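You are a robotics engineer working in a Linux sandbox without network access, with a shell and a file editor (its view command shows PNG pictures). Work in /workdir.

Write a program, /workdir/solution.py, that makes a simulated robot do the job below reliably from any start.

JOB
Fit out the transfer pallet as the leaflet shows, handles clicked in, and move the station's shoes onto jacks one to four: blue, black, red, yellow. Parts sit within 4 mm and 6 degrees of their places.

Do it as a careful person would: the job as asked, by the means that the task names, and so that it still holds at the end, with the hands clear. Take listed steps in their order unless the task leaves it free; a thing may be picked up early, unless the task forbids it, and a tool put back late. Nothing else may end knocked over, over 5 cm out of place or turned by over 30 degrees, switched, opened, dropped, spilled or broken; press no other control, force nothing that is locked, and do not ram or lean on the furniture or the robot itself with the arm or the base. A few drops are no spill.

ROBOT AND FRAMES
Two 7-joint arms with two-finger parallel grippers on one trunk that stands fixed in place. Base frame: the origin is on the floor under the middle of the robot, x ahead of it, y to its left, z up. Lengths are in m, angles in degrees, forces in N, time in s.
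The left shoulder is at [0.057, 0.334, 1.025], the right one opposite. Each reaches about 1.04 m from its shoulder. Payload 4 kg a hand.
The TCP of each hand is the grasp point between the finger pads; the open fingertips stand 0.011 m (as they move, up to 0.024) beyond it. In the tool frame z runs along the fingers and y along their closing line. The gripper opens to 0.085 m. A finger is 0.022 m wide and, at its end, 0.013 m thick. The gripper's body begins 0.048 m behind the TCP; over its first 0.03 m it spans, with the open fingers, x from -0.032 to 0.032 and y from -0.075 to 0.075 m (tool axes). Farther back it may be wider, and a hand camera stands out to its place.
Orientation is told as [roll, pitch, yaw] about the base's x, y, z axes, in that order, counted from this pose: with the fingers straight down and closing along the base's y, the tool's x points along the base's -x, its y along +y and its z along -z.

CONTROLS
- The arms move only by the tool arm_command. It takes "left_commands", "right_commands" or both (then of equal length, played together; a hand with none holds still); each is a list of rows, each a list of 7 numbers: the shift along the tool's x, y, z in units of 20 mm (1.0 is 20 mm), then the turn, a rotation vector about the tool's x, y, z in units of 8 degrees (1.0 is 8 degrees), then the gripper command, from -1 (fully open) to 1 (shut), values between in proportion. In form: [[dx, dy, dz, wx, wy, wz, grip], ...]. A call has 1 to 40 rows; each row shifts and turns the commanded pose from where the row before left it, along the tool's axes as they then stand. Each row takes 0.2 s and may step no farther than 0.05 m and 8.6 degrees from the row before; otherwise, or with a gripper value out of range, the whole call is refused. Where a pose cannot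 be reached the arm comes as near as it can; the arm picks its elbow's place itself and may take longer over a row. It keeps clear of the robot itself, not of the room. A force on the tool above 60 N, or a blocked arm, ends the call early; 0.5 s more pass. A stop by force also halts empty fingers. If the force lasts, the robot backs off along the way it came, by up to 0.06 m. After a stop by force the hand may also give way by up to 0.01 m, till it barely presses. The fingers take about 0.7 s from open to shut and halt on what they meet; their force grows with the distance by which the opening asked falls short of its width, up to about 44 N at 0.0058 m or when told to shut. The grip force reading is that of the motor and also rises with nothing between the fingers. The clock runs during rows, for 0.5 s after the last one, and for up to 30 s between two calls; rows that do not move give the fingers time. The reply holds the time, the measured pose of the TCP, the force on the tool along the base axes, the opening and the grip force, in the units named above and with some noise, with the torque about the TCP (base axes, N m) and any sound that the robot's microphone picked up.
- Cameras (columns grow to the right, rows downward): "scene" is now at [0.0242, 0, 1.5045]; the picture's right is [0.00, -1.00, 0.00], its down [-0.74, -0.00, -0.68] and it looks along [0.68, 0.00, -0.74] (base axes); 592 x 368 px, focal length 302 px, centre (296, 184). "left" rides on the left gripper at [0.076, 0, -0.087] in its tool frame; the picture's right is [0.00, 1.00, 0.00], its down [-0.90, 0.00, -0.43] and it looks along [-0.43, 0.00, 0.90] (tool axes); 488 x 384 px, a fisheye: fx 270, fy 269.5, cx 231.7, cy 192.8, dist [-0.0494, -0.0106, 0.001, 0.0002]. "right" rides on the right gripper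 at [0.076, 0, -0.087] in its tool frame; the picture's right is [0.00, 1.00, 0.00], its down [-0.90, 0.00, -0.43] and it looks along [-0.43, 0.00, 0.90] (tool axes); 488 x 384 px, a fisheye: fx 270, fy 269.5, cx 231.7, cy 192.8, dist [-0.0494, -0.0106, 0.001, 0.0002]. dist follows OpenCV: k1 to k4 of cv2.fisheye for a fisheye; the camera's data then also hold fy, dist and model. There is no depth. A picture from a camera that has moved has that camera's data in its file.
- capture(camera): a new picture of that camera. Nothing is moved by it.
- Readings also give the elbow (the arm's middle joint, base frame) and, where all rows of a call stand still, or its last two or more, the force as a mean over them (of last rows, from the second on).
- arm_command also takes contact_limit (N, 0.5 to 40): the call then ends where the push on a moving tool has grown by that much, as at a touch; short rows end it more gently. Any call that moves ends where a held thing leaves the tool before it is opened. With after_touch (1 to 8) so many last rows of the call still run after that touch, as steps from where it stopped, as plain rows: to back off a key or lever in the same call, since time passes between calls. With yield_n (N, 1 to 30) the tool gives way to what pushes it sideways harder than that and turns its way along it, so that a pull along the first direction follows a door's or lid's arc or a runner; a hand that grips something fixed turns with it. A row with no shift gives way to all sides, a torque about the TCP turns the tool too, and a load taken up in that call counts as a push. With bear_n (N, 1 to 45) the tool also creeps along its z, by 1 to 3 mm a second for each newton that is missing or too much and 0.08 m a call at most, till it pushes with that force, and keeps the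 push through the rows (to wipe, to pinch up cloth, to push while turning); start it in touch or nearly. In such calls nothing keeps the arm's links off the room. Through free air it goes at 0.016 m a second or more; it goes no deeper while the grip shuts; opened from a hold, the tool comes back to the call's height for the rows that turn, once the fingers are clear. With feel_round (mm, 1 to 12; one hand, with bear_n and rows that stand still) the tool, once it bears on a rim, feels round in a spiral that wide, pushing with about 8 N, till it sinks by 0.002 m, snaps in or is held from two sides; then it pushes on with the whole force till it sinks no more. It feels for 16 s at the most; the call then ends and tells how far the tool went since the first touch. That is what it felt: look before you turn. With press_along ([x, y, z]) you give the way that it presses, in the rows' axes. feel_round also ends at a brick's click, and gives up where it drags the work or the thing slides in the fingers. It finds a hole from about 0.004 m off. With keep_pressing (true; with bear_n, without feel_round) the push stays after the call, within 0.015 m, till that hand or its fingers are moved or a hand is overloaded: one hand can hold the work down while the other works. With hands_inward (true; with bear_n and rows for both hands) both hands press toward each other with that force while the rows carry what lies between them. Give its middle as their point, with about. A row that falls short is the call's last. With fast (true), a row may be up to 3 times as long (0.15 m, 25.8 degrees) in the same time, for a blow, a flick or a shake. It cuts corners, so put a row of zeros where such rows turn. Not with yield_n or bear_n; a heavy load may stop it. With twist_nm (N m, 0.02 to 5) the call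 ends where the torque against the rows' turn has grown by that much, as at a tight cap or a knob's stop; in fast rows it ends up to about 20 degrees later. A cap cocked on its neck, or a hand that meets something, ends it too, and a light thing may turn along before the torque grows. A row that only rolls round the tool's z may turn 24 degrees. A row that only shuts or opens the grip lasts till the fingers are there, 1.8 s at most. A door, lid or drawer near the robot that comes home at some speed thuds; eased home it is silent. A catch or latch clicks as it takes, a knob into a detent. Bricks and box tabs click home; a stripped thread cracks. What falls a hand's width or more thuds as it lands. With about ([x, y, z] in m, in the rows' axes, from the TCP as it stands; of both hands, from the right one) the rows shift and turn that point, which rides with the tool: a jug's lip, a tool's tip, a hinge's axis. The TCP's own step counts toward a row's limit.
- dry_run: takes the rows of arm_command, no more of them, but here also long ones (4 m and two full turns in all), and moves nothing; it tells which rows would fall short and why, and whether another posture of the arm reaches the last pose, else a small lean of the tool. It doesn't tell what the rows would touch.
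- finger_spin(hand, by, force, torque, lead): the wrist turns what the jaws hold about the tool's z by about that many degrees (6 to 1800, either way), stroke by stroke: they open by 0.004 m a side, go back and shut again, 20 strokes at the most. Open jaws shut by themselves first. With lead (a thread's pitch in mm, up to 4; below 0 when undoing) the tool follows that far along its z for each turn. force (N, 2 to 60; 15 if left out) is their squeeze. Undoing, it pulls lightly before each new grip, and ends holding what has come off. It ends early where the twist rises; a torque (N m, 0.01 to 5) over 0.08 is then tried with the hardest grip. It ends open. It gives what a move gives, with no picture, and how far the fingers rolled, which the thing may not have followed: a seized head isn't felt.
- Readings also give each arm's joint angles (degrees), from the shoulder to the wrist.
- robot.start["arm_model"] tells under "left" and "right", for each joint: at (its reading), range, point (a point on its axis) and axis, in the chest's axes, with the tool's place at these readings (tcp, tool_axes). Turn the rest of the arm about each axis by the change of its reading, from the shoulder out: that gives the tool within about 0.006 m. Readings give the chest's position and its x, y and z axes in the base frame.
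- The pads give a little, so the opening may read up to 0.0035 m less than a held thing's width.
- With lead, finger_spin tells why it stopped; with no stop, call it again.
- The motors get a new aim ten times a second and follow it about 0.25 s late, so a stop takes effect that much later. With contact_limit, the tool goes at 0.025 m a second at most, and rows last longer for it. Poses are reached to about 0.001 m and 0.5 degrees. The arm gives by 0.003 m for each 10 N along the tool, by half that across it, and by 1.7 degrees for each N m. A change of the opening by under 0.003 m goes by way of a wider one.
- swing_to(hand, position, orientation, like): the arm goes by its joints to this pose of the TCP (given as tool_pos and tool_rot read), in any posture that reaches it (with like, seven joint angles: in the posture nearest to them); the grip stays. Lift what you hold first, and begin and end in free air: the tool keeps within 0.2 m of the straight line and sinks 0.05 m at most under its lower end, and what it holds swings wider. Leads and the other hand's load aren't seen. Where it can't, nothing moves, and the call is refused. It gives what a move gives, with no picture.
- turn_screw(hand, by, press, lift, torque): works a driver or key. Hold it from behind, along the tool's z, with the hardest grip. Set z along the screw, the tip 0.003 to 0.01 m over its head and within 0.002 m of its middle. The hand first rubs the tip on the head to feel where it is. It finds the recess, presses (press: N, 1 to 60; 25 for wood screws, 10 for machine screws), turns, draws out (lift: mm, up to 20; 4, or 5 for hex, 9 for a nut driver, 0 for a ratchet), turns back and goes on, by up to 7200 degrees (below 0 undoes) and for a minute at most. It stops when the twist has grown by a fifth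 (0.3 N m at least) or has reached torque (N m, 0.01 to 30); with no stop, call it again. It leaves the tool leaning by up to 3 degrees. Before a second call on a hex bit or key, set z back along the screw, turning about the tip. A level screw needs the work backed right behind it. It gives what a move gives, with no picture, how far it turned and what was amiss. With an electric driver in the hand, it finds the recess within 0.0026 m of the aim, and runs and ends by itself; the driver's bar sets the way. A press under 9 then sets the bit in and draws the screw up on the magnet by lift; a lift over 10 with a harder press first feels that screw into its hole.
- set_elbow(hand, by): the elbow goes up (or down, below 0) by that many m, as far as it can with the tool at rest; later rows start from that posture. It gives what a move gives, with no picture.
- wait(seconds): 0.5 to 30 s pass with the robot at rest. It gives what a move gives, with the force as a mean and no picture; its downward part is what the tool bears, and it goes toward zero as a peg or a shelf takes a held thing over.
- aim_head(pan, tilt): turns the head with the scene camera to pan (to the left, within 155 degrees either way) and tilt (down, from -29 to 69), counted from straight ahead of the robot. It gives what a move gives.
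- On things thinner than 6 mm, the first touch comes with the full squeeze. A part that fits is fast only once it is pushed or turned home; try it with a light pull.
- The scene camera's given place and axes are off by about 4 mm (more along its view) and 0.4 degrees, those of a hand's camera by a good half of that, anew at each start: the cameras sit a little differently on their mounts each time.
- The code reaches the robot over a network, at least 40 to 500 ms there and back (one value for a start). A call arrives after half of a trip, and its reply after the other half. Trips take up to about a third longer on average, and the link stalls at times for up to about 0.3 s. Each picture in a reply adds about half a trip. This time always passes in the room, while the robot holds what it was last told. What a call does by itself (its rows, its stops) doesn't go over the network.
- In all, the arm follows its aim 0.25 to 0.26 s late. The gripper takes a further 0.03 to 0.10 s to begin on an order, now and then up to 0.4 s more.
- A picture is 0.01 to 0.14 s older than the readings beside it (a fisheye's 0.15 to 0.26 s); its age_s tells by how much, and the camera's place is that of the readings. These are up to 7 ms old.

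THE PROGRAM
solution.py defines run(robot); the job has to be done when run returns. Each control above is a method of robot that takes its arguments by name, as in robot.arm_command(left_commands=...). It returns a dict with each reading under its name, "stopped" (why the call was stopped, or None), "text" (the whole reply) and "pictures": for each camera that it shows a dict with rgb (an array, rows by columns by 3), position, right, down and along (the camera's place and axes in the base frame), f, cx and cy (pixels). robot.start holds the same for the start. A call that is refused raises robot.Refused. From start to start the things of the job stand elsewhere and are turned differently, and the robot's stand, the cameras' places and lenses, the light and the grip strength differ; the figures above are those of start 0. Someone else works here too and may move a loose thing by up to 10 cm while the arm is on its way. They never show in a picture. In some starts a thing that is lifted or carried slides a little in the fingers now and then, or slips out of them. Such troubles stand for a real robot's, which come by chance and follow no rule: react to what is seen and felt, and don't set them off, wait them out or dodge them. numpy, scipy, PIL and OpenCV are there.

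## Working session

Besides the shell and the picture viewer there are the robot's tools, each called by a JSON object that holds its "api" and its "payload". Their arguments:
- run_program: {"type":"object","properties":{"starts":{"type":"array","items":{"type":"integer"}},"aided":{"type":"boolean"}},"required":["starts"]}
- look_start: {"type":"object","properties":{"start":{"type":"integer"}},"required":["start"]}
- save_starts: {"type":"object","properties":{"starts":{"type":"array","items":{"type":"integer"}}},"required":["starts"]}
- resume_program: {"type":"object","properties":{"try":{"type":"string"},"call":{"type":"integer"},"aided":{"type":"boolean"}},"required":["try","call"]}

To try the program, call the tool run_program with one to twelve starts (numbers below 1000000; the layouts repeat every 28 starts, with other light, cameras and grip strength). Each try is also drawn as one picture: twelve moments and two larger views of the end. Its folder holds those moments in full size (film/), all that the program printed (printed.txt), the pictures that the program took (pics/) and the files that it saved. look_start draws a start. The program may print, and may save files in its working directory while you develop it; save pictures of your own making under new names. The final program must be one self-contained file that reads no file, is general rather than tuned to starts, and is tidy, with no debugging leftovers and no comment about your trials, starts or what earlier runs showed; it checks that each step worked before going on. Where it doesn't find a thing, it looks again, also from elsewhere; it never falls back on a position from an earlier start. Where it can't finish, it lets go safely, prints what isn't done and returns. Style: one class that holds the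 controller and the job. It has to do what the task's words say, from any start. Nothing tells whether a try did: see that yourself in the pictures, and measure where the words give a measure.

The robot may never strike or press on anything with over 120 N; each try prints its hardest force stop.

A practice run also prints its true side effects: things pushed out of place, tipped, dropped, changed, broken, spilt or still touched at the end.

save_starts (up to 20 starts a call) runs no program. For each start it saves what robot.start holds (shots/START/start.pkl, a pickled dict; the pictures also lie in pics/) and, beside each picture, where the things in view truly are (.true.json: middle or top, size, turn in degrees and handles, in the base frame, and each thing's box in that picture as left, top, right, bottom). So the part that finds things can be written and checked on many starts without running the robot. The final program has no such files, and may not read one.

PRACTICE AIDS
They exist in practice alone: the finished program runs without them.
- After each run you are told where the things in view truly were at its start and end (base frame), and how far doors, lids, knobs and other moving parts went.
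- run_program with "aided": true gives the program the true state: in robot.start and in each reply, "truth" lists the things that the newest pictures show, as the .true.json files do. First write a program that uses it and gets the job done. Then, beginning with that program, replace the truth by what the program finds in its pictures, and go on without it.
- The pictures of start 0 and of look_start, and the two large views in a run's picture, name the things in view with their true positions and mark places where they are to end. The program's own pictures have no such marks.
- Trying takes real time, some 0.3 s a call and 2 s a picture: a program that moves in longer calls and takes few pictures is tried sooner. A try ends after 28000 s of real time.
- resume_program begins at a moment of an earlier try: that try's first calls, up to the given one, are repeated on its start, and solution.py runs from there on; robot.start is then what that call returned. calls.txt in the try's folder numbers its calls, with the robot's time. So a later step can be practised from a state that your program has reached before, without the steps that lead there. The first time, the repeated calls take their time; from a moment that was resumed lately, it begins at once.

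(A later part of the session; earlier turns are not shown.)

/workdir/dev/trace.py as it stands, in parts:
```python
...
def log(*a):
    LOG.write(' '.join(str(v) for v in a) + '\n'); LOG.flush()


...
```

{"api": "run_program", "payload": {"starts": [112,117,118,123,125,128,133,134], "aided": true}}

```text
start 112: the program ran to its end; ended at 937 s after 512 calls; force stops 0; side effects: none; picture: runs/018_start112/film.png
truly, at the start (base frame, m): jack post middle [0.593, 0.455, 0.774], turned 14.0 degrees; toe rest middle [0.525, -0.123, 0.788], turned 36.0 degrees; jack post middle [0.593, 0.28, 0.778], turned -90.0 degrees; toe rest middle [0.554, 0.344, 0.788], turned 145.0 degrees; jack post middle [0.593, 0.21, 0.778], turned -90.0 degrees; toe rest middle [0.544, -0.376, 0.788], turned -138.0 degrees; jack post middle [0.593, 0.14, 0.778], turned -90.0 degrees; toe rest middle [0.527, 0.104, 0.788], turned 41.0 degrees; small lasted shoe middle [0.811, 0.449, 0.763], turned -136.0 degrees; small lasted shoe middle [0.759, 0.281, 0.828], turned 180.0 degrees; small lasted shoe middle [0.759, 0.193, 0.828], turned 180.0 degrees; small lasted shoe middle [0.759, 0.105, 0.828], turned 180.0 degrees; pallet handle middle [0.593, -0.205, 0.774], turned 0.0 degrees; pallet handle middle [0.593, -0.33, 0.774], turned 0.0 degrees
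truly, at the end (base frame, m): jack post middle [0.818, -0.064, 0.784], turned 90.0 degrees; toe rest middle [0.702, -0.239, 0.798], turned 89.0 degrees; toe rest middle [0.702, -0.063, 0.798], turned 90.0 degrees; toe rest middle [0.702, -0.327, 0.798], turned -92.0 degrees; jack post middle [0.818, -0.326, 0.784], turned -90.0 degrees; toe rest middle [0.702, -0.151, 0.798], turned 89.0 degrees; small lasted shoe middle [0.759, -0.237, 0.841], turned 179.0 degrees; small lasted shoe middle [0.759, -0.061, 0.841], turned 180.0 degrees; small lasted shoe middle [0.759, -0.324, 0.841], turned 179.0 degrees; small lasted shoe middle [0.758, -0.149, 0.841], turned 179.0 degrees; pallet handle middle [0.76, 0.002, 0.781], turned -90.0 degrees; pallet handle middle [0.76, -0.392, 0.781], turned 90.0 degrees
The pallet is fitted out.

start 117: the program ran to its end; ended at 1175 s after 607 calls; force stops 0; side effects: none; picture: runs/018_start117/film.png
truly, at the start (base frame, m): jack post middle [0.593, 0.25, 0.778], turned -90.0 degrees; toe rest middle [0.551, -0.058, 0.788], turned 169.0 degrees; jack post middle [0.593, 0.18, 0.778], turned -90.0 degrees; toe rest middle [0.554, -0.491, 0.788], turned 27.0 degrees; jack post middle [0.593, 0.11, 0.778], turned -90.0 degrees; toe rest middle [0.526, -0.006, 0.788], turned 60.0 degrees; jack post middle [0.626, 0.329, 0.774], turned -165.0 degrees; toe rest middle [0.524, -0.316, 0.788], turned 92.0 degrees; small lasted shoe middle [0.786, 0.393, 0.769], turned 43.0 degrees; small lasted shoe middle [0.759, 0.181, 0.828], turned 180.0 degrees; small lasted shoe middle [0.759, 0.093, 0.828], turned 180.0 degrees; small lasted shoe middle [0.759, 0.005, 0.828], turned 180.0 degrees; pallet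 handle middle [0.593, -0.305, 0.774], turned 0.0 degrees; pallet handle middle [0.593, -0.43, 0.774], turned 0.0 degrees
truly, at the end (base frame, m): jack post middle [0.818, -0.251, 0.784], turned -90.0 degrees; toe rest middle [0.64, -0.336, 0.746], turned -176.0 degrees; jack post middle [0.818, -0.339, 0.784], turned -90.0 degrees; toe rest middle [0.701, -0.427, 0.798], turned 90.0 degrees; jack post middle [0.818, -0.426, 0.784], turned -90.0 degrees; toe rest middle [0.702, -0.163, 0.798], turned 90.0 degrees; jack post middle [0.818, -0.163, 0.784], turned -90.0 degrees; toe rest middle [0.703, -0.339, 0.798], turned 90.0 degrees; small lasted shoe middle [0.786, 0.393, 0.769], turned 43.0 degrees; small lasted shoe middle [0.759, 0.181, 0.828], turned 180.0 degrees; small lasted shoe middle [0.759, 0.093, 0.828], turned 180.0 degrees; small lasted shoe middle [0.759, 0.005, 0.828], turned 180.0 degrees; pallet handle middle [0.76, -0.098, 0.781], turned 90.0 degrees; pallet handle middle [0.76, -0.492, 0.781], turned 90.0 degrees; transfer pallet middle [0.76, -0.295, 0.752], turned -90.0 degrees; scrap tray middle [0.645, 0.85, 0.755], turned -90.0 degrees
Setback: the handle has slid in the fingers
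Setback: the rest has left the right hand
Setback: no grip gets the rest on its way
Setback: the right hand did not shut on the rest
Setback: no grip gets the rest on its way
Setback: the right hand did not shut on the rest
Setback: the left hand did not shut on the rest
Setback: no grip gets the rest on its way
Setback: no grip gets the rest on its way
Setback: the left hand did not shut on the rest
Setback: the right hand did not shut on the rest
Setback: the right hand did not shut on the rest

start 118: the program ran to its end; ended at 2045 s after 949 calls; force stops 0; side effects: none; picture: runs/018_start118/film.png
truly, at the start (base frame, m): jack post middle [0.543, 0.313, 0.774], turned -155.0 degrees; toe rest middle [0.541, -0.193, 0.788], turned -168.0 degrees; jack post middle [0.593, 0.23, 0.778], turned -90.0 degrees; toe rest middle [0.542, -0.053, 0.788], turned 74.0 degrees; jack post middle [0.639, 0.396, 0.774], turned 26.0 degrees; toe rest middle [0.537, -0.296, 0.788], turned -160.0 degrees; jack post middle [0.543, 0.077, 0.774], turned -1.0 degrees; toe rest middle [0.64, -0.335, 0.788], turned 94.0 degrees; small lasted shoe middle [0.769, 0.392, 0.772], turned -167.0 degrees; small lasted shoe middle [0.759, 0.231, 0.828], turned 180.0 degrees; small lasted shoe middle [0.759, 0.143, 0.828], turned 180.0 degrees; small lasted shoe middle [0.759, 0.055, 0.828], turned 180.0 degrees; pallet handle middle [0.593, -0.255, 0.774], turned 0.0 degrees; pallet handle middle [0.593, -0.38, 0.774], turned 0.0 degrees; transfer pallet middle [0.76, -0.245, 0.752], turned -90.0 degrees
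truly, at the end (base frame, m): jack post middle [0.818, -0.2, 0.784], turned -90.0 degrees; toe rest middle [0.701, -0.201, 0.798], turned -90.0 degrees; jack post middle [0.818, -0.289, 0.784], turned -90.0 degrees; toe rest middle [0.702, -0.112, 0.798], turned 90.0 degrees; jack post middle [0.818, -0.116, 0.784], turned 90.0 degrees; toe rest middle [0.702, -0.289, 0.798], turned -90.0 degrees; jack post middle [0.818, -0.377, 0.784], turned -90.0 degrees; toe rest middle [0.702, -0.376, 0.798], turned 90.0 degrees; small lasted shoe middle [0.769, 0.392, 0.772], turned -167.0 degrees; small lasted shoe middle [0.743, -0.098, 0.815], turned -174.0 degrees; small lasted shoe middle [0.759, 0.143, 0.828], turned 180.0 degrees; small lasted shoe middle [0.759, 0.057, 0.828], turned 178.0 degrees; pallet handle middle [0.76, -0.046, 0.781], turned -90.0 degrees; pallet handle middle [0.76, -0.442, 0.781], turned -90.0 degrees; transfer pallet middle [0.76, -0.245, 0.752], turned -90.0 degrees; leaflet middle [1.041, -0.149, 0.873], turned -101.0 degrees
Setback: the blue has slid in the fingers
Setback: the blue has slid in the fingers
Setback: the blue has slid in the fingers
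Setback: something near the blue has moved
Setback: no grip gets the handle on its way
Setback: no grip gets the handle on its way
Setback: no grip gets the handle on its way
Setback: no grip gets the handle on its way
Setback: no grip gets the handle on its way
Setback: no grip gets the handle on its way
Setback: no grip gets the handle on its way
Setback: no grip gets the handle on its way

start 123: the program ran to its end; ended at 1798 s after 923 calls; force stops 0; side effects: none; picture: runs/018_start123/film.png
truly, at the start (base frame, m): jack post middle [0.551, 0.29, 0.774], turned 170.0 degrees; toe rest middle [0.631, 0.264, 0.788], turned 53.0 degrees; jack post middle [0.571, 0.415, 0.774], turned -57.0 degrees; toe rest middle [0.53, -0.272, 0.788], turned -142.0 degrees; jack post middle [0.738, 0.436, 0.774], turned 44.0 degrees; toe rest middle [0.633, 0.031, 0.788], turned 123.0 degrees; jack post middle [0.541, 0.018, 0.774], turned 18.0 degrees; toe rest middle [0.63, -0.304, 0.788], turned 17.0 degrees; small lasted shoe middle [0.759, 0.319, 0.828], turned 180.0 degrees; small lasted shoe middle [0.759, 0.231, 0.828], turned 180.0 degrees; small lasted shoe middle [0.759, 0.143, 0.828], turned 180.0 degrees; small lasted shoe middle [0.759, 0.055, 0.828], turned 180.0 degrees; pallet handle middle [0.593, -0.255, 0.774], turned 0.0 degrees; pallet handle middle [0.593, -0.38, 0.774], turned 0.0 degrees; transfer pallet middle [0.76, -0.245, 0.752], turned -90.0 degrees
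truly, at the end (base frame, m): jack post middle [0.818, -0.289, 0.784], turned 90.0 degrees; toe rest middle [0.702, -0.113, 0.798], turned 89.0 degrees; toe rest middle [0.704, -0.289, 0.798], turned -90.0 degrees; jack post middle [0.818, -0.114, 0.784], turned -91.0 degrees; toe rest middle [0.702, -0.201, 0.798], turned 90.0 degrees; jack post middle [0.818, -0.377, 0.784], turned 90.0 degrees; toe rest middle [0.702, -0.378, 0.798], turned -90.0 degrees; small lasted shoe middle [0.76, -0.287, 0.841], turned 179.0 degrees; small lasted shoe middle [0.759, -0.109, 0.841], turned 178.0 degrees; small lasted shoe middle [0.759, 0.231, 0.828], turned 179.0 degrees; small lasted shoe middle [0.759, -0.198, 0.841], turned 180.0 degrees; pallet handle middle [0.76, -0.048, 0.781], turned 90.0 degrees; pallet handle middle [0.76, -0.442, 0.781], turned 90.0 degrees; scrap tray middle [0.645, 0.9, 0.755], turned -90.0 degrees
Setback: the post has left the left hand
Setback: the post has left the right hand
Setback: the black has left the right hand
Setback: the yellow has left the left hand
Setback: the black does not go into its place
Not done: yellow at -132 mm from the middle

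start 125: the program ran to its end; ended at 3793 s after 1557 calls; force stops 0; side effects: none; picture: runs/018_start125/film.png
truly, at the start (base frame, m): jack post middle [0.57, 0.355, 0.774], turned -80.0 degrees; toe rest middle [0.631, -0.213, 0.788], turned -24.0 degrees; jack post middle [0.537, 0.238, 0.774], turned 22.0 degrees; toe rest middle [0.552, 0.051, 0.788], turned 63.0 degrees; jack post middle [0.593, 0.16, 0.778], turned -90.0 degrees; toe rest middle [0.527, -0.008, 0.788], turned 160.0 degrees; jack post middle [0.532, -0.234, 0.774], turned -180.0 degrees; toe rest middle [0.639, 0.054, 0.788], turned -72.0 degrees; small lasted shoe middle [0.735, 0.373, 0.771], turned -52.0 degrees; small lasted shoe middle [0.759, 0.231, 0.828], turned 180.0 degrees; small lasted shoe middle [0.759, 0.143, 0.828], turned 180.0 degrees; small lasted shoe middle [0.759, 0.055, 0.828], turned 180.0 degrees; pallet handle middle [0.593, -0.255, 0.774], turned 0.0 degrees; pallet handle middle [0.593, -0.38, 0.774], turned 0.0 degrees; transfer pallet middle [0.76, -0.245, 0.752], turned -90.0 degrees
truly, at the end (base frame, m): jack post middle [0.818, -0.202, 0.784], turned -90.0 degrees; toe rest middle [0.702, -0.377, 0.798], turned -90.0 degrees; jack post middle [0.818, -0.113, 0.784], turned -90.0 degrees; toe rest middle [0.702, -0.2, 0.798], turned 89.0 degrees; jack post middle [0.818, -0.289, 0.784], turned -90.0 degrees; toe rest middle [0.702, -0.289, 0.798], turned -90.0 degrees; jack post middle [0.818, -0.376, 0.784], turned 89.0 degrees; toe rest middle [0.702, -0.113, 0.798], turned -90.0 degrees; small lasted shoe middle [0.788, 0.354, 0.771], turned -106.0 degrees; small lasted shoe middle [0.653, 0.45, 0.765], turned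 -145.0 degrees; small lasted shoe middle [0.636, -0.526, 0.783], turned -139.0 degrees; small lasted shoe middle [0.759, -0.198, 0.841], turned 179.0 degrees; pallet handle middle [0.76, -0.048, 0.781], turned -90.0 degrees; pallet handle middle [0.76, -0.442, 0.781], turned 90.0 degrees; transfer pallet middle [0.76, -0.245, 0.752], turned -90.0 degrees; scrap tray middle [0.645, 0.9, 0.755], turned -90.0 degrees
Setback: no grip gets the post on its way
Setback: no grip gets the post on its way
Setback: the blue has slid in the fingers
Setback: the left hand did not shut on the red
Setback: the left hand did not shut on the red
Setback: the left hand did not shut on the red
Setback: the yellow has left the right hand
Setback: the yellow has left the right hand
Setback: no grip gets the post on its way
Setback: the blue has slid in the fingers
Setback: the blue has slid in the fingers
Setback: the left hand did not shut on the red

start 128: the program ran to its end; ended at 2643 s after 1207 calls; force stops 0; side effects: none; picture: runs/018_start128/film.png
truly, at the start (base frame, m): jack post middle [0.581, 0.438, 0.774], turned -156.0 degrees; toe rest middle [0.542, -0.281, 0.788], turned -16.0 degrees; jack post middle [0.554, 0.268, 0.774], turned -161.0 degrees; toe rest middle [0.638, -0.078, 0.788], turned -34.0 degrees; jack post middle [0.546, 0.055, 0.774], turned -13.0 degrees; toe rest middle [0.529, 0.165, 0.788], turned 88.0 degrees; jack post middle [0.634, 0.041, 0.774], turned -176.0 degrees; toe rest middle [0.536, -0.355, 0.788], turned -115.0 degrees; small lasted shoe middle [0.841, 0.435, 0.765], turned -63.0 degrees; small lasted shoe middle [0.759, 0.231, 0.828], turned 180.0 degrees; small lasted shoe middle [0.759, 0.143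, 0.828], turned 180.0 degrees; small lasted shoe middle [0.759, 0.055, 0.828], turned 180.0 degrees; pallet handle middle [0.593, -0.255, 0.774], turned 0.0 degrees; pallet handle middle [0.593, -0.38, 0.774], turned 0.0 degrees
truly, at the end (base frame, m): jack post middle [0.818, -0.113, 0.784], turned -91.0 degrees; toe rest middle [0.702, -0.288, 0.798], turned -90.0 degrees; toe rest middle [0.701, -0.2, 0.798], turned -90.0 degrees; jack post middle [0.818, -0.289, 0.784], turned -91.0 degrees; toe rest middle [0.702, -0.113, 0.798], turned 90.0 degrees; jack post middle [0.818, -0.377, 0.784], turned -90.0 degrees; toe rest middle [0.701, -0.376, 0.798], turned -90.0 degrees; small lasted shoe middle [0.759, -0.286, 0.841], turned 179.0 degrees; small lasted shoe middle [0.759, -0.11, 0.841], turned 179.0 degrees; small lasted shoe middle [0.759, -0.375, 0.841], turned -180.0 degrees; small lasted shoe middle [0.758, -0.198, 0.841], turned 179.0 degrees; pallet handle middle [0.76, -0.048, 0.781], turned 90.0 degrees; pallet handle middle [0.76, -0.442, 0.781], turned -90.0 degrees; scrap tray middle [0.645, 0.9, 0.755], turned -90.0 degrees
Setback: the red has slid in the fingers
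Setback: the left hand did not get where it was sent
Setback: the red has slid in the fingers
Setback: the right hand did not get where it was sent
Setback: the red has left the right hand
The pallet is fitted out.

start 133: the program ran to its end; ended at 4411 s after 1728 calls; force stops 0; side effects: pl shoe black on the floor; pl handle1 is still touched; picture: runs/018_start133/film.png
truly, at the start (base frame, m): jack post middle [0.552, 0.228, 0.774], turned -175.0 degrees; toe rest middle [0.531, 0.058, 0.788], turned -103.0 degrees; jack post middle [0.604, 0.365, 0.774], turned 54.0 degrees; toe rest middle [0.54, -0.189, 0.788], turned 91.0 degrees; jack post middle [0.593, 0.16, 0.778], turned -90.0 degrees; toe rest middle [0.636, -0.037, 0.788], turned 26.0 degrees; jack post middle [0.593, 0.09, 0.778], turned -90.0 degrees; toe rest middle [0.634, -0.324, 0.788], turned 66.0 degrees; small lasted shoe middle [0.726, 0.402, 0.772], turned -171.0 degrees; small lasted shoe middle [0.759, 0.231, 0.828], turned 180.0 degrees; small lasted shoe middle [0.759, 0.143, 0.828], turned 180.0 degrees; small lasted shoe middle [0.759, 0.055, 0.828], turned 180.0 degrees; pallet handle middle [0.593, -0.255, 0.774], turned 0.0 degrees; pallet handle middle [0.593, -0.38, 0.774], turned 0.0 degrees; transfer pallet middle [0.76, -0.245, 0.752], turned -90.0 degrees
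truly, at the end (base frame, m): jack post middle [0.816, -0.195, 0.784], turned 91.0 degrees; toe rest middle [0.695, -0.12, 0.804], turned -89.0 degrees; jack post middle [0.811, -0.105, 0.786], turned 90.0 degrees; toe rest middle [0.701, -0.284, 0.798], turned 90.0 degrees; jack post middle [0.817, -0.282, 0.784], turned -90.0 degrees; toe rest middle [0.701, -0.196, 0.798], turned 91.0 degrees; jack post middle [0.818, -0.371, 0.784], turned -90.0 degrees; toe rest middle [0.702, -0.372, 0.798], turned 90.0 degrees; small lasted shoe middle [0.726, 0.402, 0.772], turned -171.0 degrees; small lasted shoe middle [0.743, -0.094, 0.831], turned 178.0 degrees; small lasted shoe middle [0.759, 0.14, 0.828], turned -177.0 degrees; small lasted shoe middle [0.453, -0.165, 0.043], turned 165.0 degrees; pallet handle middle [0.757, -0.042, 0.78], turned -89.0 degrees; pallet handle middle [0.767, -0.446, 0.809], turned -90.0 degrees; transfer pallet middle [0.759, -0.239, 0.752], turned -89.0 degrees; scrap tray middle [0.645, 0.9, 0.755], turned -90.0 degrees
Setback: the blue does not go into its place
Setback: the blue has slid in the fingers
Setback: the blue has slid in the fingers
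Setback: the blue has slid in the fingers
Setback: the blue has slid in the fingers
Setback: the blue has slid in the fingers
Setback: the blue does not go into its place
Setback: the blue has slid in the fingers
Setback: the black has slid in the fingers
Setback: the black has slid in the fingers
Setback: the black has left the right hand
Setback: the blue has left the left hand

start 134: the program ran to its end; ended at 1258 s after 663 calls; force stops 0; side effects: none; picture: runs/018_start134/film.png
truly, at the start (base frame, m): jack post middle [0.637, 0.323, 0.774], turned 109.0 degrees; toe rest middle [0.546, -0.079, 0.788], turned 33.0 degrees; jack post middle [0.548, 0.112, 0.774], turned 111.0 degrees; toe rest middle [0.516, -0.182, 0.788], turned 79.0 degrees; jack post middle [0.555, 0.329, 0.774], turned -74.0 degrees; toe rest middle [0.515, -0.015, 0.788], turned -79.0 degrees; jack post middle [0.593, -0.01, 0.778], turned -90.0 degrees; toe rest middle [0.533, 0.035, 0.788], turned -23.0 degrees; small lasted shoe middle [0.759, 0.364, 0.765], turned 15.0 degrees; small lasted shoe middle [0.759, 0.131, 0.828], turned 180.0 degrees; small lasted shoe middle [0.759, 0.043, 0.828], turned 180.0 degrees; small lasted shoe middle [0.759, -0.045, 0.828], turned 180.0 degrees; pallet handle middle [0.593, -0.355, 0.774], turned 0.0 degrees; pallet handle middle [0.593, -0.48, 0.774], turned 0.0 degrees; transfer pallet middle [0.76, -0.345, 0.752], turned -90.0 degrees
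truly, at the end (base frame, m): jack post middle [0.818, -0.302, 0.784], turned -90.0 degrees; toe rest middle [0.702, -0.389, 0.798], turned -89.0 degrees; jack post middle [0.818, -0.389, 0.784], turned 90.0 degrees; toe rest middle [0.703, -0.477, 0.798], turned 91.0 degrees; jack post middle [0.818, -0.213, 0.784], turned -90.0 degrees; toe rest middle [0.702, -0.301, 0.798], turned -90.0 degrees; jack post middle [0.818, -0.477, 0.784], turned 90.0 degrees; toe rest middle [0.702, -0.213, 0.798], turned -90.0 degrees; small lasted shoe middle [0.759, -0.387, 0.841], turned 179.0 degrees; small lasted shoe middle [0.758, -0.211, 0.841], turned 179.0 degrees; small lasted shoe middle [0.759, -0.476, 0.841], turned -180.0 degrees; small lasted shoe middle [0.758, -0.299, 0.841], turned 180.0 degrees; pallet handle middle [0.76, -0.148, 0.781], turned 90.0 degrees; pallet handle middle [0.76, -0.542, 0.781], turned 90.0 degrees; scrap tray middle [0.645, 0.8, 0.755], turned -90.0 degrees
Setback: something near the post has moved
Setback: the post has slid in the fingers
Setback: the red has left the left hand
Setback: the left hand did not get where it was sent
The pallet is fitted out.
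```

```bash
cd /workdir; grep -h -E "END|VERDICT" runs/018*/log.txt | cut -c1-220; sort -k3 -n /tmp/mon.txt | grep Mem | tail -1; sed -n 30,33p /tmp/mon.txt; cat > dev/sh.sh <<'EOF'
#!/bin/bash
# sh.sh run from to : log lines between two call numbers
awk -v a=$2 -v b=$3 '{ if (match($0,/#[0-9]+/)) n=substr($0,RSTART+1,RLENGTH-1)+0; else if (match($0,/pic [0-9]+/)) n=substr($0,RSTART+4,RLENGTH-4)+0; if (n>=a && n<=b) print }' /workdir/runs/$1/log.txt | grep -v "refit" | sed 's/^ *//; s/hold vs grip //; s/arm_command ! //' | cut -c1-${4:-150}
EOF
chmod +x dev/sh.sh; grep -n -E "fetch blue|SETBACK" runs/018_start118/log.txt | head -8 | cut -c1-170
```

```text
VERDICT han 1/0/0 han 1/0/0 pos 1/0/0 pos 87/0/0! pos 0/1/0 pos 1/0/0 res 0/0/0 res 0/1/0 res 0/1/0 res 0/2/0 blu 1/0/0 bla 2/1/0 red 1/1/0 yel 1/1/0
END calls 512 t 936 real 1234 cpu 202
VERDICT han 1/0/0 han 1/0/0 pos 0/0/0 pos 0/0/0 pos 0/0/0 pos 1/0/0 res 0/0/0 res 88/0/0! res 1/0/0 res 1/0/0 blu 167/0/0! bla 254/0/0! red 342/0/0! yel 430/0/0!
END calls 607 t 1174 real 1363 cpu 245
VERDICT han 2/0/4 han 1/0/0 pos 3/0/7! pos 1/0/0 pos 0/0/0 pos 0/0/0 res 1/0/0 res 1/0/0 res 0/0/0 res 1/0/0 blu 34/6/117! bla 106/6/117! red 192/6/117! yel 279/6/117!
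END calls 949 t 2033 real 2307 cpu 488
VERDICT han 1/0/0 han 1/0/0 pos 1/1/0 pos 87/1/0! pos 0/0/0 pos 0/0/0 res 0/1/0 res 0/0/0 res 2/0/2 res 1/0/0 blu 2/2/0 bla 1/0/0 red 1/1/0 yel 88/1/0!
END calls 923 t 1798 real 2152 cpu 465
VERDICT han 1/0/0 han 1/0/0 pos 0/0/0 pos 1/0/0 pos 0/0/0 pos 1/1/0 res 0/0/0 res 1/1/1 res 0/0/0 res 0/0/0 blu 87/1/0! bla 1/1/0 red 89/1/0! yel 177/1/0!
END calls 1557 t 3792 real 3945 cpu 1079
VERDICT han 1/0/0 han 1/0/0 pos 0/1/0 pos 0/0/0 pos 0/1/0 pos 0/0/0 res 0/0/0 res 1/0/0 res 1/0/0 res 1/0/0 blu 1/1/0 bla 2/1/0 red 1/1/0 yel 1/0/0
END calls 1207 t 2642 real 2773 cpu 335
VERDICT han 7/1/0! han 30/0/0! pos 11/0/10! pos 6/1/0! pos 7/0/0! pos 6/0/0! res 11/1/17! res 5/1/0! res 5/0/0! res 5/0/0! blu 26/2/15! bla 107/2/15! red 194/2/15! yel 282/2/15!
END calls 1728 t 4411 real 5143 cpu 1827
VERDICT han 1/0/0 han 1/0/0 pos 0/0/0 pos 1/0/0 pos 0/0/0 pos 88/0/0! res 0/0/0 res 0/0/0 res 0/1/0 res 1/1/1 blu 2/1/0 bla 2/0/0 red 1/1/0 yel 1/0/0
END calls 663 t 1258 real 1525 cpu 247
Mem:            3987        2745        1175          13         290        1242
21008  0.9 python3.13 12108  0.2 process_api  5212  0.0 bash 
12:07:46
Mem:            3987         255        3831          13          47        3731
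21008  0.9 python3.13 12108  0.2 process_api  5212  0.0 bash 
208:#366 t710 fetch blue [817 229 784][0 0 0] cost 3.1 left at [-14 -2 57] z [0.5 -0.1 -0.9] y [-0.1 -1 0.1] w 46 o 72 tilt 31 az -16 str 0.2
219:  SETBACK the blue has slid in the fingers
232:#417 t807 fetch blue [816 316 784][0 0 0] cost 3.0 left at [-14 -2 57] z [0.5 -0.1 -0.9] y [-0.1 -1 0.1] w 46 o 72 tilt 31 az -16 str 0.1
243:  SETBACK the blue has slid in the fingers
255:#458 t881 fetch blue [817 229 786][0 0 0] cost 4.3 left at [-10 -3 50] z [0.5 -0.1 -0.9] y [-0.1 -1 0.1] w 48 o 72 tilt 31 az -16 str 0.2
274:#503 t967 fetch blue [816 317 785][0 0 0] cost 3.9 left at [-14 -2 57] z [0.5 -0.1 -0.9] y [-0.1 -1 0.1] w 46 o 72 tilt 31 az -16 str 0.1
293:#542 t1056 fetch blue [817 230 786][0 0 0] cost 5.0 left at [-10 -3 50] z [0.5 -0.1 -0.9] y [-0.1 -1 0.1] w 48 o 72 tilt 31 az -16 str 0.2
307:#567 t1098 fetch blue [818 230 786][0 0 0] cost 4.5 left at [-14 -2 57] z [0.5 -0.1 -0.9] y [-0.1 -1 0.1] w 46 o 72 tilt 31 az -16 str 0.2
```

```bash
cd /workdir; wc -l src/*.py; ls runs | tail -20; cat src/50_job.py
```

```text
   202 src/10_geometry.py
   143 src/20_models.py
   291 src/30_vision.py
   112 src/35_find.py
   109 src/40_arm.py
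   154 src/45_grips.py
   263 src/50_job.py
   614 src/55_job.py
  1888 total
014_start2
015_start2
016_start12
016_start19
016_start2
016_start27
016_start8
016_start9
017_start12
017_start2
017_start27
017_start9
018_start112
018_start117
018_start118
018_start123
018_start125
018_start128
018_start133
018_start134

# ---------------------------------------------------------------- the job

PLACES = [(name, pose(np.multiply(point, MM))) for name, point in (
    *(('handle', (0, y, -SOCKET_DEPTH)) for y in (HANDLE_Y, -HANDLE_Y)),
    *(('post', (POST_X, y, -SOCKET_DEPTH)) for y in BAYS),
    *(('rest', (REST_X, y, -SOCKET_DEPTH)) for y in BAYS),
    *((colour, (POST_X, y, PLATE_TOP - SOCKET_DEPTH)) for colour, y in zip(SHOE_ORDER, BAYS)))]
JACKS = [pose(np.multiply((POST_X, y, PLATE_TOP - STATION_SINK), MM)) for y in BAYS]
FIXTURES = {'station': ('slate', STATION_HEIGHT, -0.1, 0.1), 'rack': ('slate', RACK_HEIGHT, -0.26, -0.1),
            'leaflet': ('paper', 0, 0.1, 0.34)}     # telltale paint, height of the origin, range of x from the pallet's
HALF_TURN = pose(rotation=turn('z', 180))
DETOUR, HAND_OVER, LAST_RESORT = 3.0, 3.5, 40.0
MOST_MOVES, MOST_SEARCHES, MOST_SETBACKS = 14, 4, 30


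def kind_of(name):
    return 'shoe' if name in SHOE_ORDER else name


def seats(name, frame):
    """The poses in which a part fills a place."""
    return [frame] if name in SHOE_ORDER else [frame, frame @ HALF_TURN]


def sits(part, frame, distance=0.004, degrees=6):
    """Whether a part's middle and axes are those of a place."""
    middle = pose(part.shape.middle)
    return part.frame is not None and alike(np.array(seats(part.name, frame)) @ middle, part.frame @ middle, distance, degrees).any()


def missing(part, seen, bar=STILL):
    """Whether a part matches too poorly to be there; each false alarm about it lowers the bar."""
    return seen.match < bar - 0.1 * part.alarms


def cheapest(plans):
    return min(plans, key=lambda plan: plan.cost, default=SimpleNamespace(cost=np.inf))


class Job:
    """The controller and the job. A step that goes wrong raises RuntimeError; the next step starts from what is then known."""

    def __init__(self, robot):
        self.robot, self.reply = robot, robot.start
        self.aim = {hand: self.measured(hand) for hand in HANDS}
        self.opening = dict.fromkeys(HANDS, WIDEST)
        self.gains = {camera: np.ones(3, np.float32) for camera in (*HANDS, 'scene')}
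        self.mounts = {camera: pose() for camera in self.gains}
        self.fixtures, self.bench, self.inland = {}, BENCH_HEIGHT, None
        self.parts = [SimpleNamespace(name=name, kind=kind_of(name), shape=shape_of(name), frame=None, last=None, hunch=None, hand=None,
                                      grip=None, hold=None, seeming=None, bar=0.0, unsure=False, width=0.0, clicked=False, errand=None,
                                      moves=0, misses=0, presses=0, searches=0, alarms=0, shunned=[]) for name, _ in PLACES]
        self.phantoms = []
        self.pictures, self.setbacks, self.chance = 0, 0, np.random.default_rng(0)

    def run(self):
        checked = False
        for _ in range(200):
            try:
                if self.inland is None:
                    self.survey()
                elif self.step():
                    checked = False
                elif checked:
                    break
                else:
                    self.check()
                    checked = True
            except (RuntimeError, self.robot.Refused) as setback:
                print('Setback:', setback)
                self.setbacks += 1
                if self.setbacks > (3 if self.inland is None else MOST_SETBACKS):
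                    break
        self.finish()

    def step(self):
        """Does the next thing that there is to do; False if there is none."""
        held = [part for part in self.parts if part.hand]
        lost = [part for part in self.parts if part.frame is None and part.searches < MOST_SEARCHES]
        unclicked = [part for part, (name, place) in product(self.parts, PLACES) if part.name == name == 'handle' and not part.clicked
                     and part.presses < 2 and sits(part, self.on_pallet(place), 0.009, 8)]
        if held:
            self.deliver(held[0])
        elif lost:
            self.search(lost[0])
        elif unclicked:
            self.press(unclicked[0])
        elif pairs := self.next_pairs():
            self.fetch(*self.choose(pairs))
        else:
            return False
        return True

    def finish(self):
        for hand in HANDS:
            try:
                if part := self.load(hand):
                    self.abandon(part)
                self.travel(hand, home(hand))
            except (RuntimeError, self.robot.Refused) as setback:
                print('Setback:', setback)
        undone = [f'{name} at {frame[1, 3] / MM:.0f} mm from the middle' for name, frame in PLACES
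                  if self.inland is None or not self.filler(name, frame)]
        print('Not done: ' + '; '.join(undone) if undone else 'The pallet is fitted out.')

    # ------------------------------------------------------------ what goes where

    def on_pallet(self, frame):
        return self.fixtures['pallet'].frame @ frame

    def filler(self, name, place):
        """The part that fills a place on the pallet."""
        return next((part for part in self.parts if part.name == name and not part.hand and sits(part, self.on_pallet(place))
                     and (part.clicked or name != 'handle')), None)

    def loose_parts(self):
        done = [id(self.filler(name, place)) for name, place in PLACES]
        return [part for part in self.parts if part.frame is not None and id(part) not in done]

    def next_pairs(self):
        """Parts and places of the leaflet's first step that is not done, paired from left to right."""
        for name in dict.fromkeys(name for name, _ in PLACES):
            places = [place for own, place in PLACES if own == name and not self.filler(own, place)]
            parts = [part for part in self.loose_parts() if part.name == name and (part.moves < MOST_MOVES or part.hand)]
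            if name in SHOE_ORDER:
                places = [place for place in places if all(self.filler(own, under) for own, under in PLACES
                                                           if own in ('post', 'rest') and under[1, 3] == place[1, 3])]
            if parts and places:
                return list(zip(sorted(parts, key=lambda part: -(part.last if part.hand else part.frame)[1, 3]), places))
        return []

    def goals(self, part, place):
        depth = (18 if part.kind == 'shoe' else SOCKET_DEPTH) * MM
        return [SimpleNamespace(frame=self.on_pallet(seat), local=seat, base='pallet', depth=depth) for seat in seats(part.name, place)]

    def in_the_way(self, part, place):
        """Loose parts that lie where this one is to go."""
        column = cKDTree(np.concatenate([carry(shifted(self.on_pallet(place), UP * up), part.shape.skin) for up in (0, 0.02, 0.04)]))
        return [other for other in self.loose_parts() if other is not part and column.query(carry(other.frame, other.shape.skin))[0].min() < 0.004]

    def choose(self, pairs):
        """The part to fetch next and its plan: one of this step or, if none can go, one that keeps them from going."""
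        plans = []
        for part, place in pairs:
            part = next((other for other in self.in_the_way(part, place) if other.name == part.name and other.moves < MOST_MOVES), part)
            plans.append(cheapest([] if self.in_the_way(part, place) else [self.plan(part, self.goals(part, place))]))
            plans[-1].part, plans[-1].place = part, place
            if plans[-1].cost < DETOUR:
                break
        best = cheapest(plans)
        part, place = best.part, best.place
        if best.cost > 4 * DETOUR:
            spots = np.array([part.frame[:3, 3], self.on_pallet(place)[:3, 3]])
            blocking = self.in_the_way(part, place)
            near = [other for other in self.loose_parts() if other is not part and np.linalg.norm(other.frame[:3, 3] - spots, axis=1).min() < 0.16]
            for other in blocking or near:
                if other.moves < MOST_MOVES and (blocking or self.plan(part, self.goals(part, place), other).cost < best.cost - 2 * DETOUR):
                    aside = self.plan(other, [], clear_of=spots)
                    if blocking or aside.cost < max(best.cost, LAST_RESORT):
                        other.errand = ([], spots)
                        return other, aside
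        part.errand = (self.goals(part, place), None)
        return part, best

    # ------------------------------------------------------------ planning

    def things(self, *without):
        return [thing for thing in (*self.fixtures.values(), *self.parts)
                if thing.frame is not None and not any(thing is other for other in without)]

    def obstacles(self, *without):
        points = np.concatenate([carry(thing.frame, thing.shape.skin) for thing in self.things(*without)])
        return points[points[:, 2] > self.bench + MM].astype(np.float32)

    def whim(self, size=None):
        """Random costs that grow with the setbacks since the last success, so that what fails is not simply repeated."""
        return self.chance.uniform(0, np.clip(1.5 * (self.setbacks - 1), 0, 6), size)

    def prices(self, part, catalog):
        """What each grip costs in each hand; those that have failed cost more."""
        prices = catalog.costs + self.whim((2, len(catalog.costs)))
        for hand, frame in part.shunned:
            prices[HANDS.index(hand)] += 4 * alike(catalog.frames, frame)
        return prices

    def meeting_point(self):
        return np.r_[self.fixtures['pallet'].frame[0, 3] - 0.11, 0, self.bench + 0.16]

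    def plan(self, part, goals, ignored=None, clear_of=None):
        """The cheapest first leg of a part's way to a goal: there at once, to a place to take it up anew, or to the other hand.
        Failing all that, any grip that lifts it."""
        obstacles, catalog = self.obstacles(part, ignored), grips_of(part.kind)
        prices = self.prices(part, catalog)
        if part.hand:
            actual = inverse(part.hold)
            grips = SimpleNamespace(frames=(part.grip if alike(actual, part.grip, 0.004, 4) else actual)[None], widths=np.array([part.width]), margin=0.001)
            costs, openings = np.where(np.array(HANDS) == part.hand, 0, np.inf)[:, None], [0.0]
        else:
            grips = catalog
            costs, openings = rate(catalog, part.frame, obstacles, self.bench)
            costs += prices

        def grip(chosen, k, opening):
            return SimpleNamespace(frame=chosen.frames[k], width=chosen.widths[k], opening=opening)

        def carried(target, afterwards):
            there, releases = rate(grips, target.frame, obstacles, self.bench, np.isfinite(costs), True)
            side, k = np.unravel_index((costs + there).argmin(), costs.shape)
            return SimpleNamespace(cost=(costs + there)[side, k] + afterwards + self.whim(), hand=HANDS[side], grip=grip(grips, k, openings[k]),
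                                   target=target, release=releases[k], taking=None)

        best = cheapest([carried(goal, 0) for goal in goals])
        if best.cost > DETOUR + 1 and np.isfinite(costs).any():
            finishing = prices + np.min([rate(catalog, goal.frame, obstacles, self.bench, release=True)[0] for goal in goals], axis=0) if goals else 0 * prices
            onward = finishing if goals else finishing + np.inf
            for park in self.parks(part, obstacles, clear_of):
                there = rate(catalog, park.frame, obstacles, self.bench)[0]
                passing = (there + prices).min() + 2 * HAND_OVER + 2 * part.moves
                afterwards = DETOUR + park.price + min((there + finishing).min(), passing, LAST_RESORT)
                best, onward = cheapest([best, carried(park, afterwards)]), np.minimum(onward, prices + there + afterwards)
            for side, hand in enumerate(HANDS):
                if costs[side].min() + HAND_OVER + onward[1 - side].min() < best.cost:
                    cost, k, taken, spot = meeting(hand, part.shape, self.meeting_point(), grips, costs[side], catalog, onward[1 - side])
                    taking = grip(catalog, taken, min(catalog.widths[taken] + SLACKS[0][0], WIDEST))
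                    best = cheapest([best, SimpleNamespace(cost=cost + HAND_OVER + self.whim(), hand=hand, grip=grip(grips, k, openings[k]),
                                                           target=spot, taking=taking)])
        if best.cost > LAST_RESORT and not part.hand:
            rough = grips_of(part.kind, True)
            costs, openings = rate(rough, part.frame, obstacles, self.bench)
            costs += self.prices(part, rough)
            side, k = np.unravel_index(costs.argmin(), costs.shape)
            best = cheapest([best, SimpleNamespace(cost=costs[side, k] + 2 * LAST_RESORT, hand=HANDS[side], grip=grip(rough, k, openings[k]))])
        return best

    def parks(self, part, obstacles, clear_of):
        """Where a part can wait: a shoe on a free jack of the station, any part on a free spot of the bench, or where it was."""
        tree = cKDTree(obstacles)
        resting = part.last if part.hand else part.frame
        returning = part.hand and resting[2, 2] > 0.9999 and clear_of is None
        parks = [SimpleNamespace(frame=resting, base=None, depth=0.018, price=LAST_RESORT)] if returning else []
        if part.kind == 'shoe':
            station = self.fixtures['station'].frame
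            parks += [SimpleNamespace(frame=station @ jack, local=jack, base='station', depth=0.018, price=0) for jack in JACKS
                      if not any(sits(other, station @ jack, 0.05, 180) for other in self.parts if not other.hand)]
        stance = np.eye(3) if part.kind in ('post', 'rest') else resting[:3, :3]
        if part.kind == 'handle' and stance[2, 2] > 0.9 or part.kind == 'shoe' and stance[2, 2] > 0.95:
            return parks
        spots = PLAN[::2, ::4][self.inland[::2, ::4] > 0.04] + UP * self.bench
        prices = 2 * ramp(self.inland[plan_cells(spots)], 0.13, 0.04) + 2 * ramp(tree.query(spots + UP * 0.09, distance_upper_bound=0.1)[0], 0.1, 0.03)
        if clear_of is not None:
            prices += 20 * ramp(np.linalg.norm(spots[:, None] - clear_of, axis=2).min(axis=1), 0.2, 0.1)
        ranks = prices + 4 * np.abs(spots[:, 1]) + 8 * ramp(spots[:, 0], 0.65, 1.0)
        outline, chosen = part.shape.probes - part.shape.middle, []
        for k in np.argsort(ranks)[:1500]:
            if len(chosen) < 4 and all(np.linalg.norm(spots[k] - spot) > 0.06 for spot in chosen):
                turns = turn('z', np.arange(0, 180, 45) * (2 if part.kind == 'shoe' else 1)) @ stance
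                frames = pose(spots[k] - UP * ((part.shape.vertices - part.shape.middle) @ stance[2]).min(), turns)
                free = tree.query(carry(frames, outline), distance_upper_bound=0.02)[0].min(axis=1) > 0.012
                price = prices[k] + (0 if part.kind in ('post', 'rest') else DETOUR)
                parks += [SimpleNamespace(frame=frame @ pose(-part.shape.middle), base=None, depth=0.0, price=price) for frame in frames[free]]
                chosen += [spots[k]] * bool(free.any())
        return parks
```

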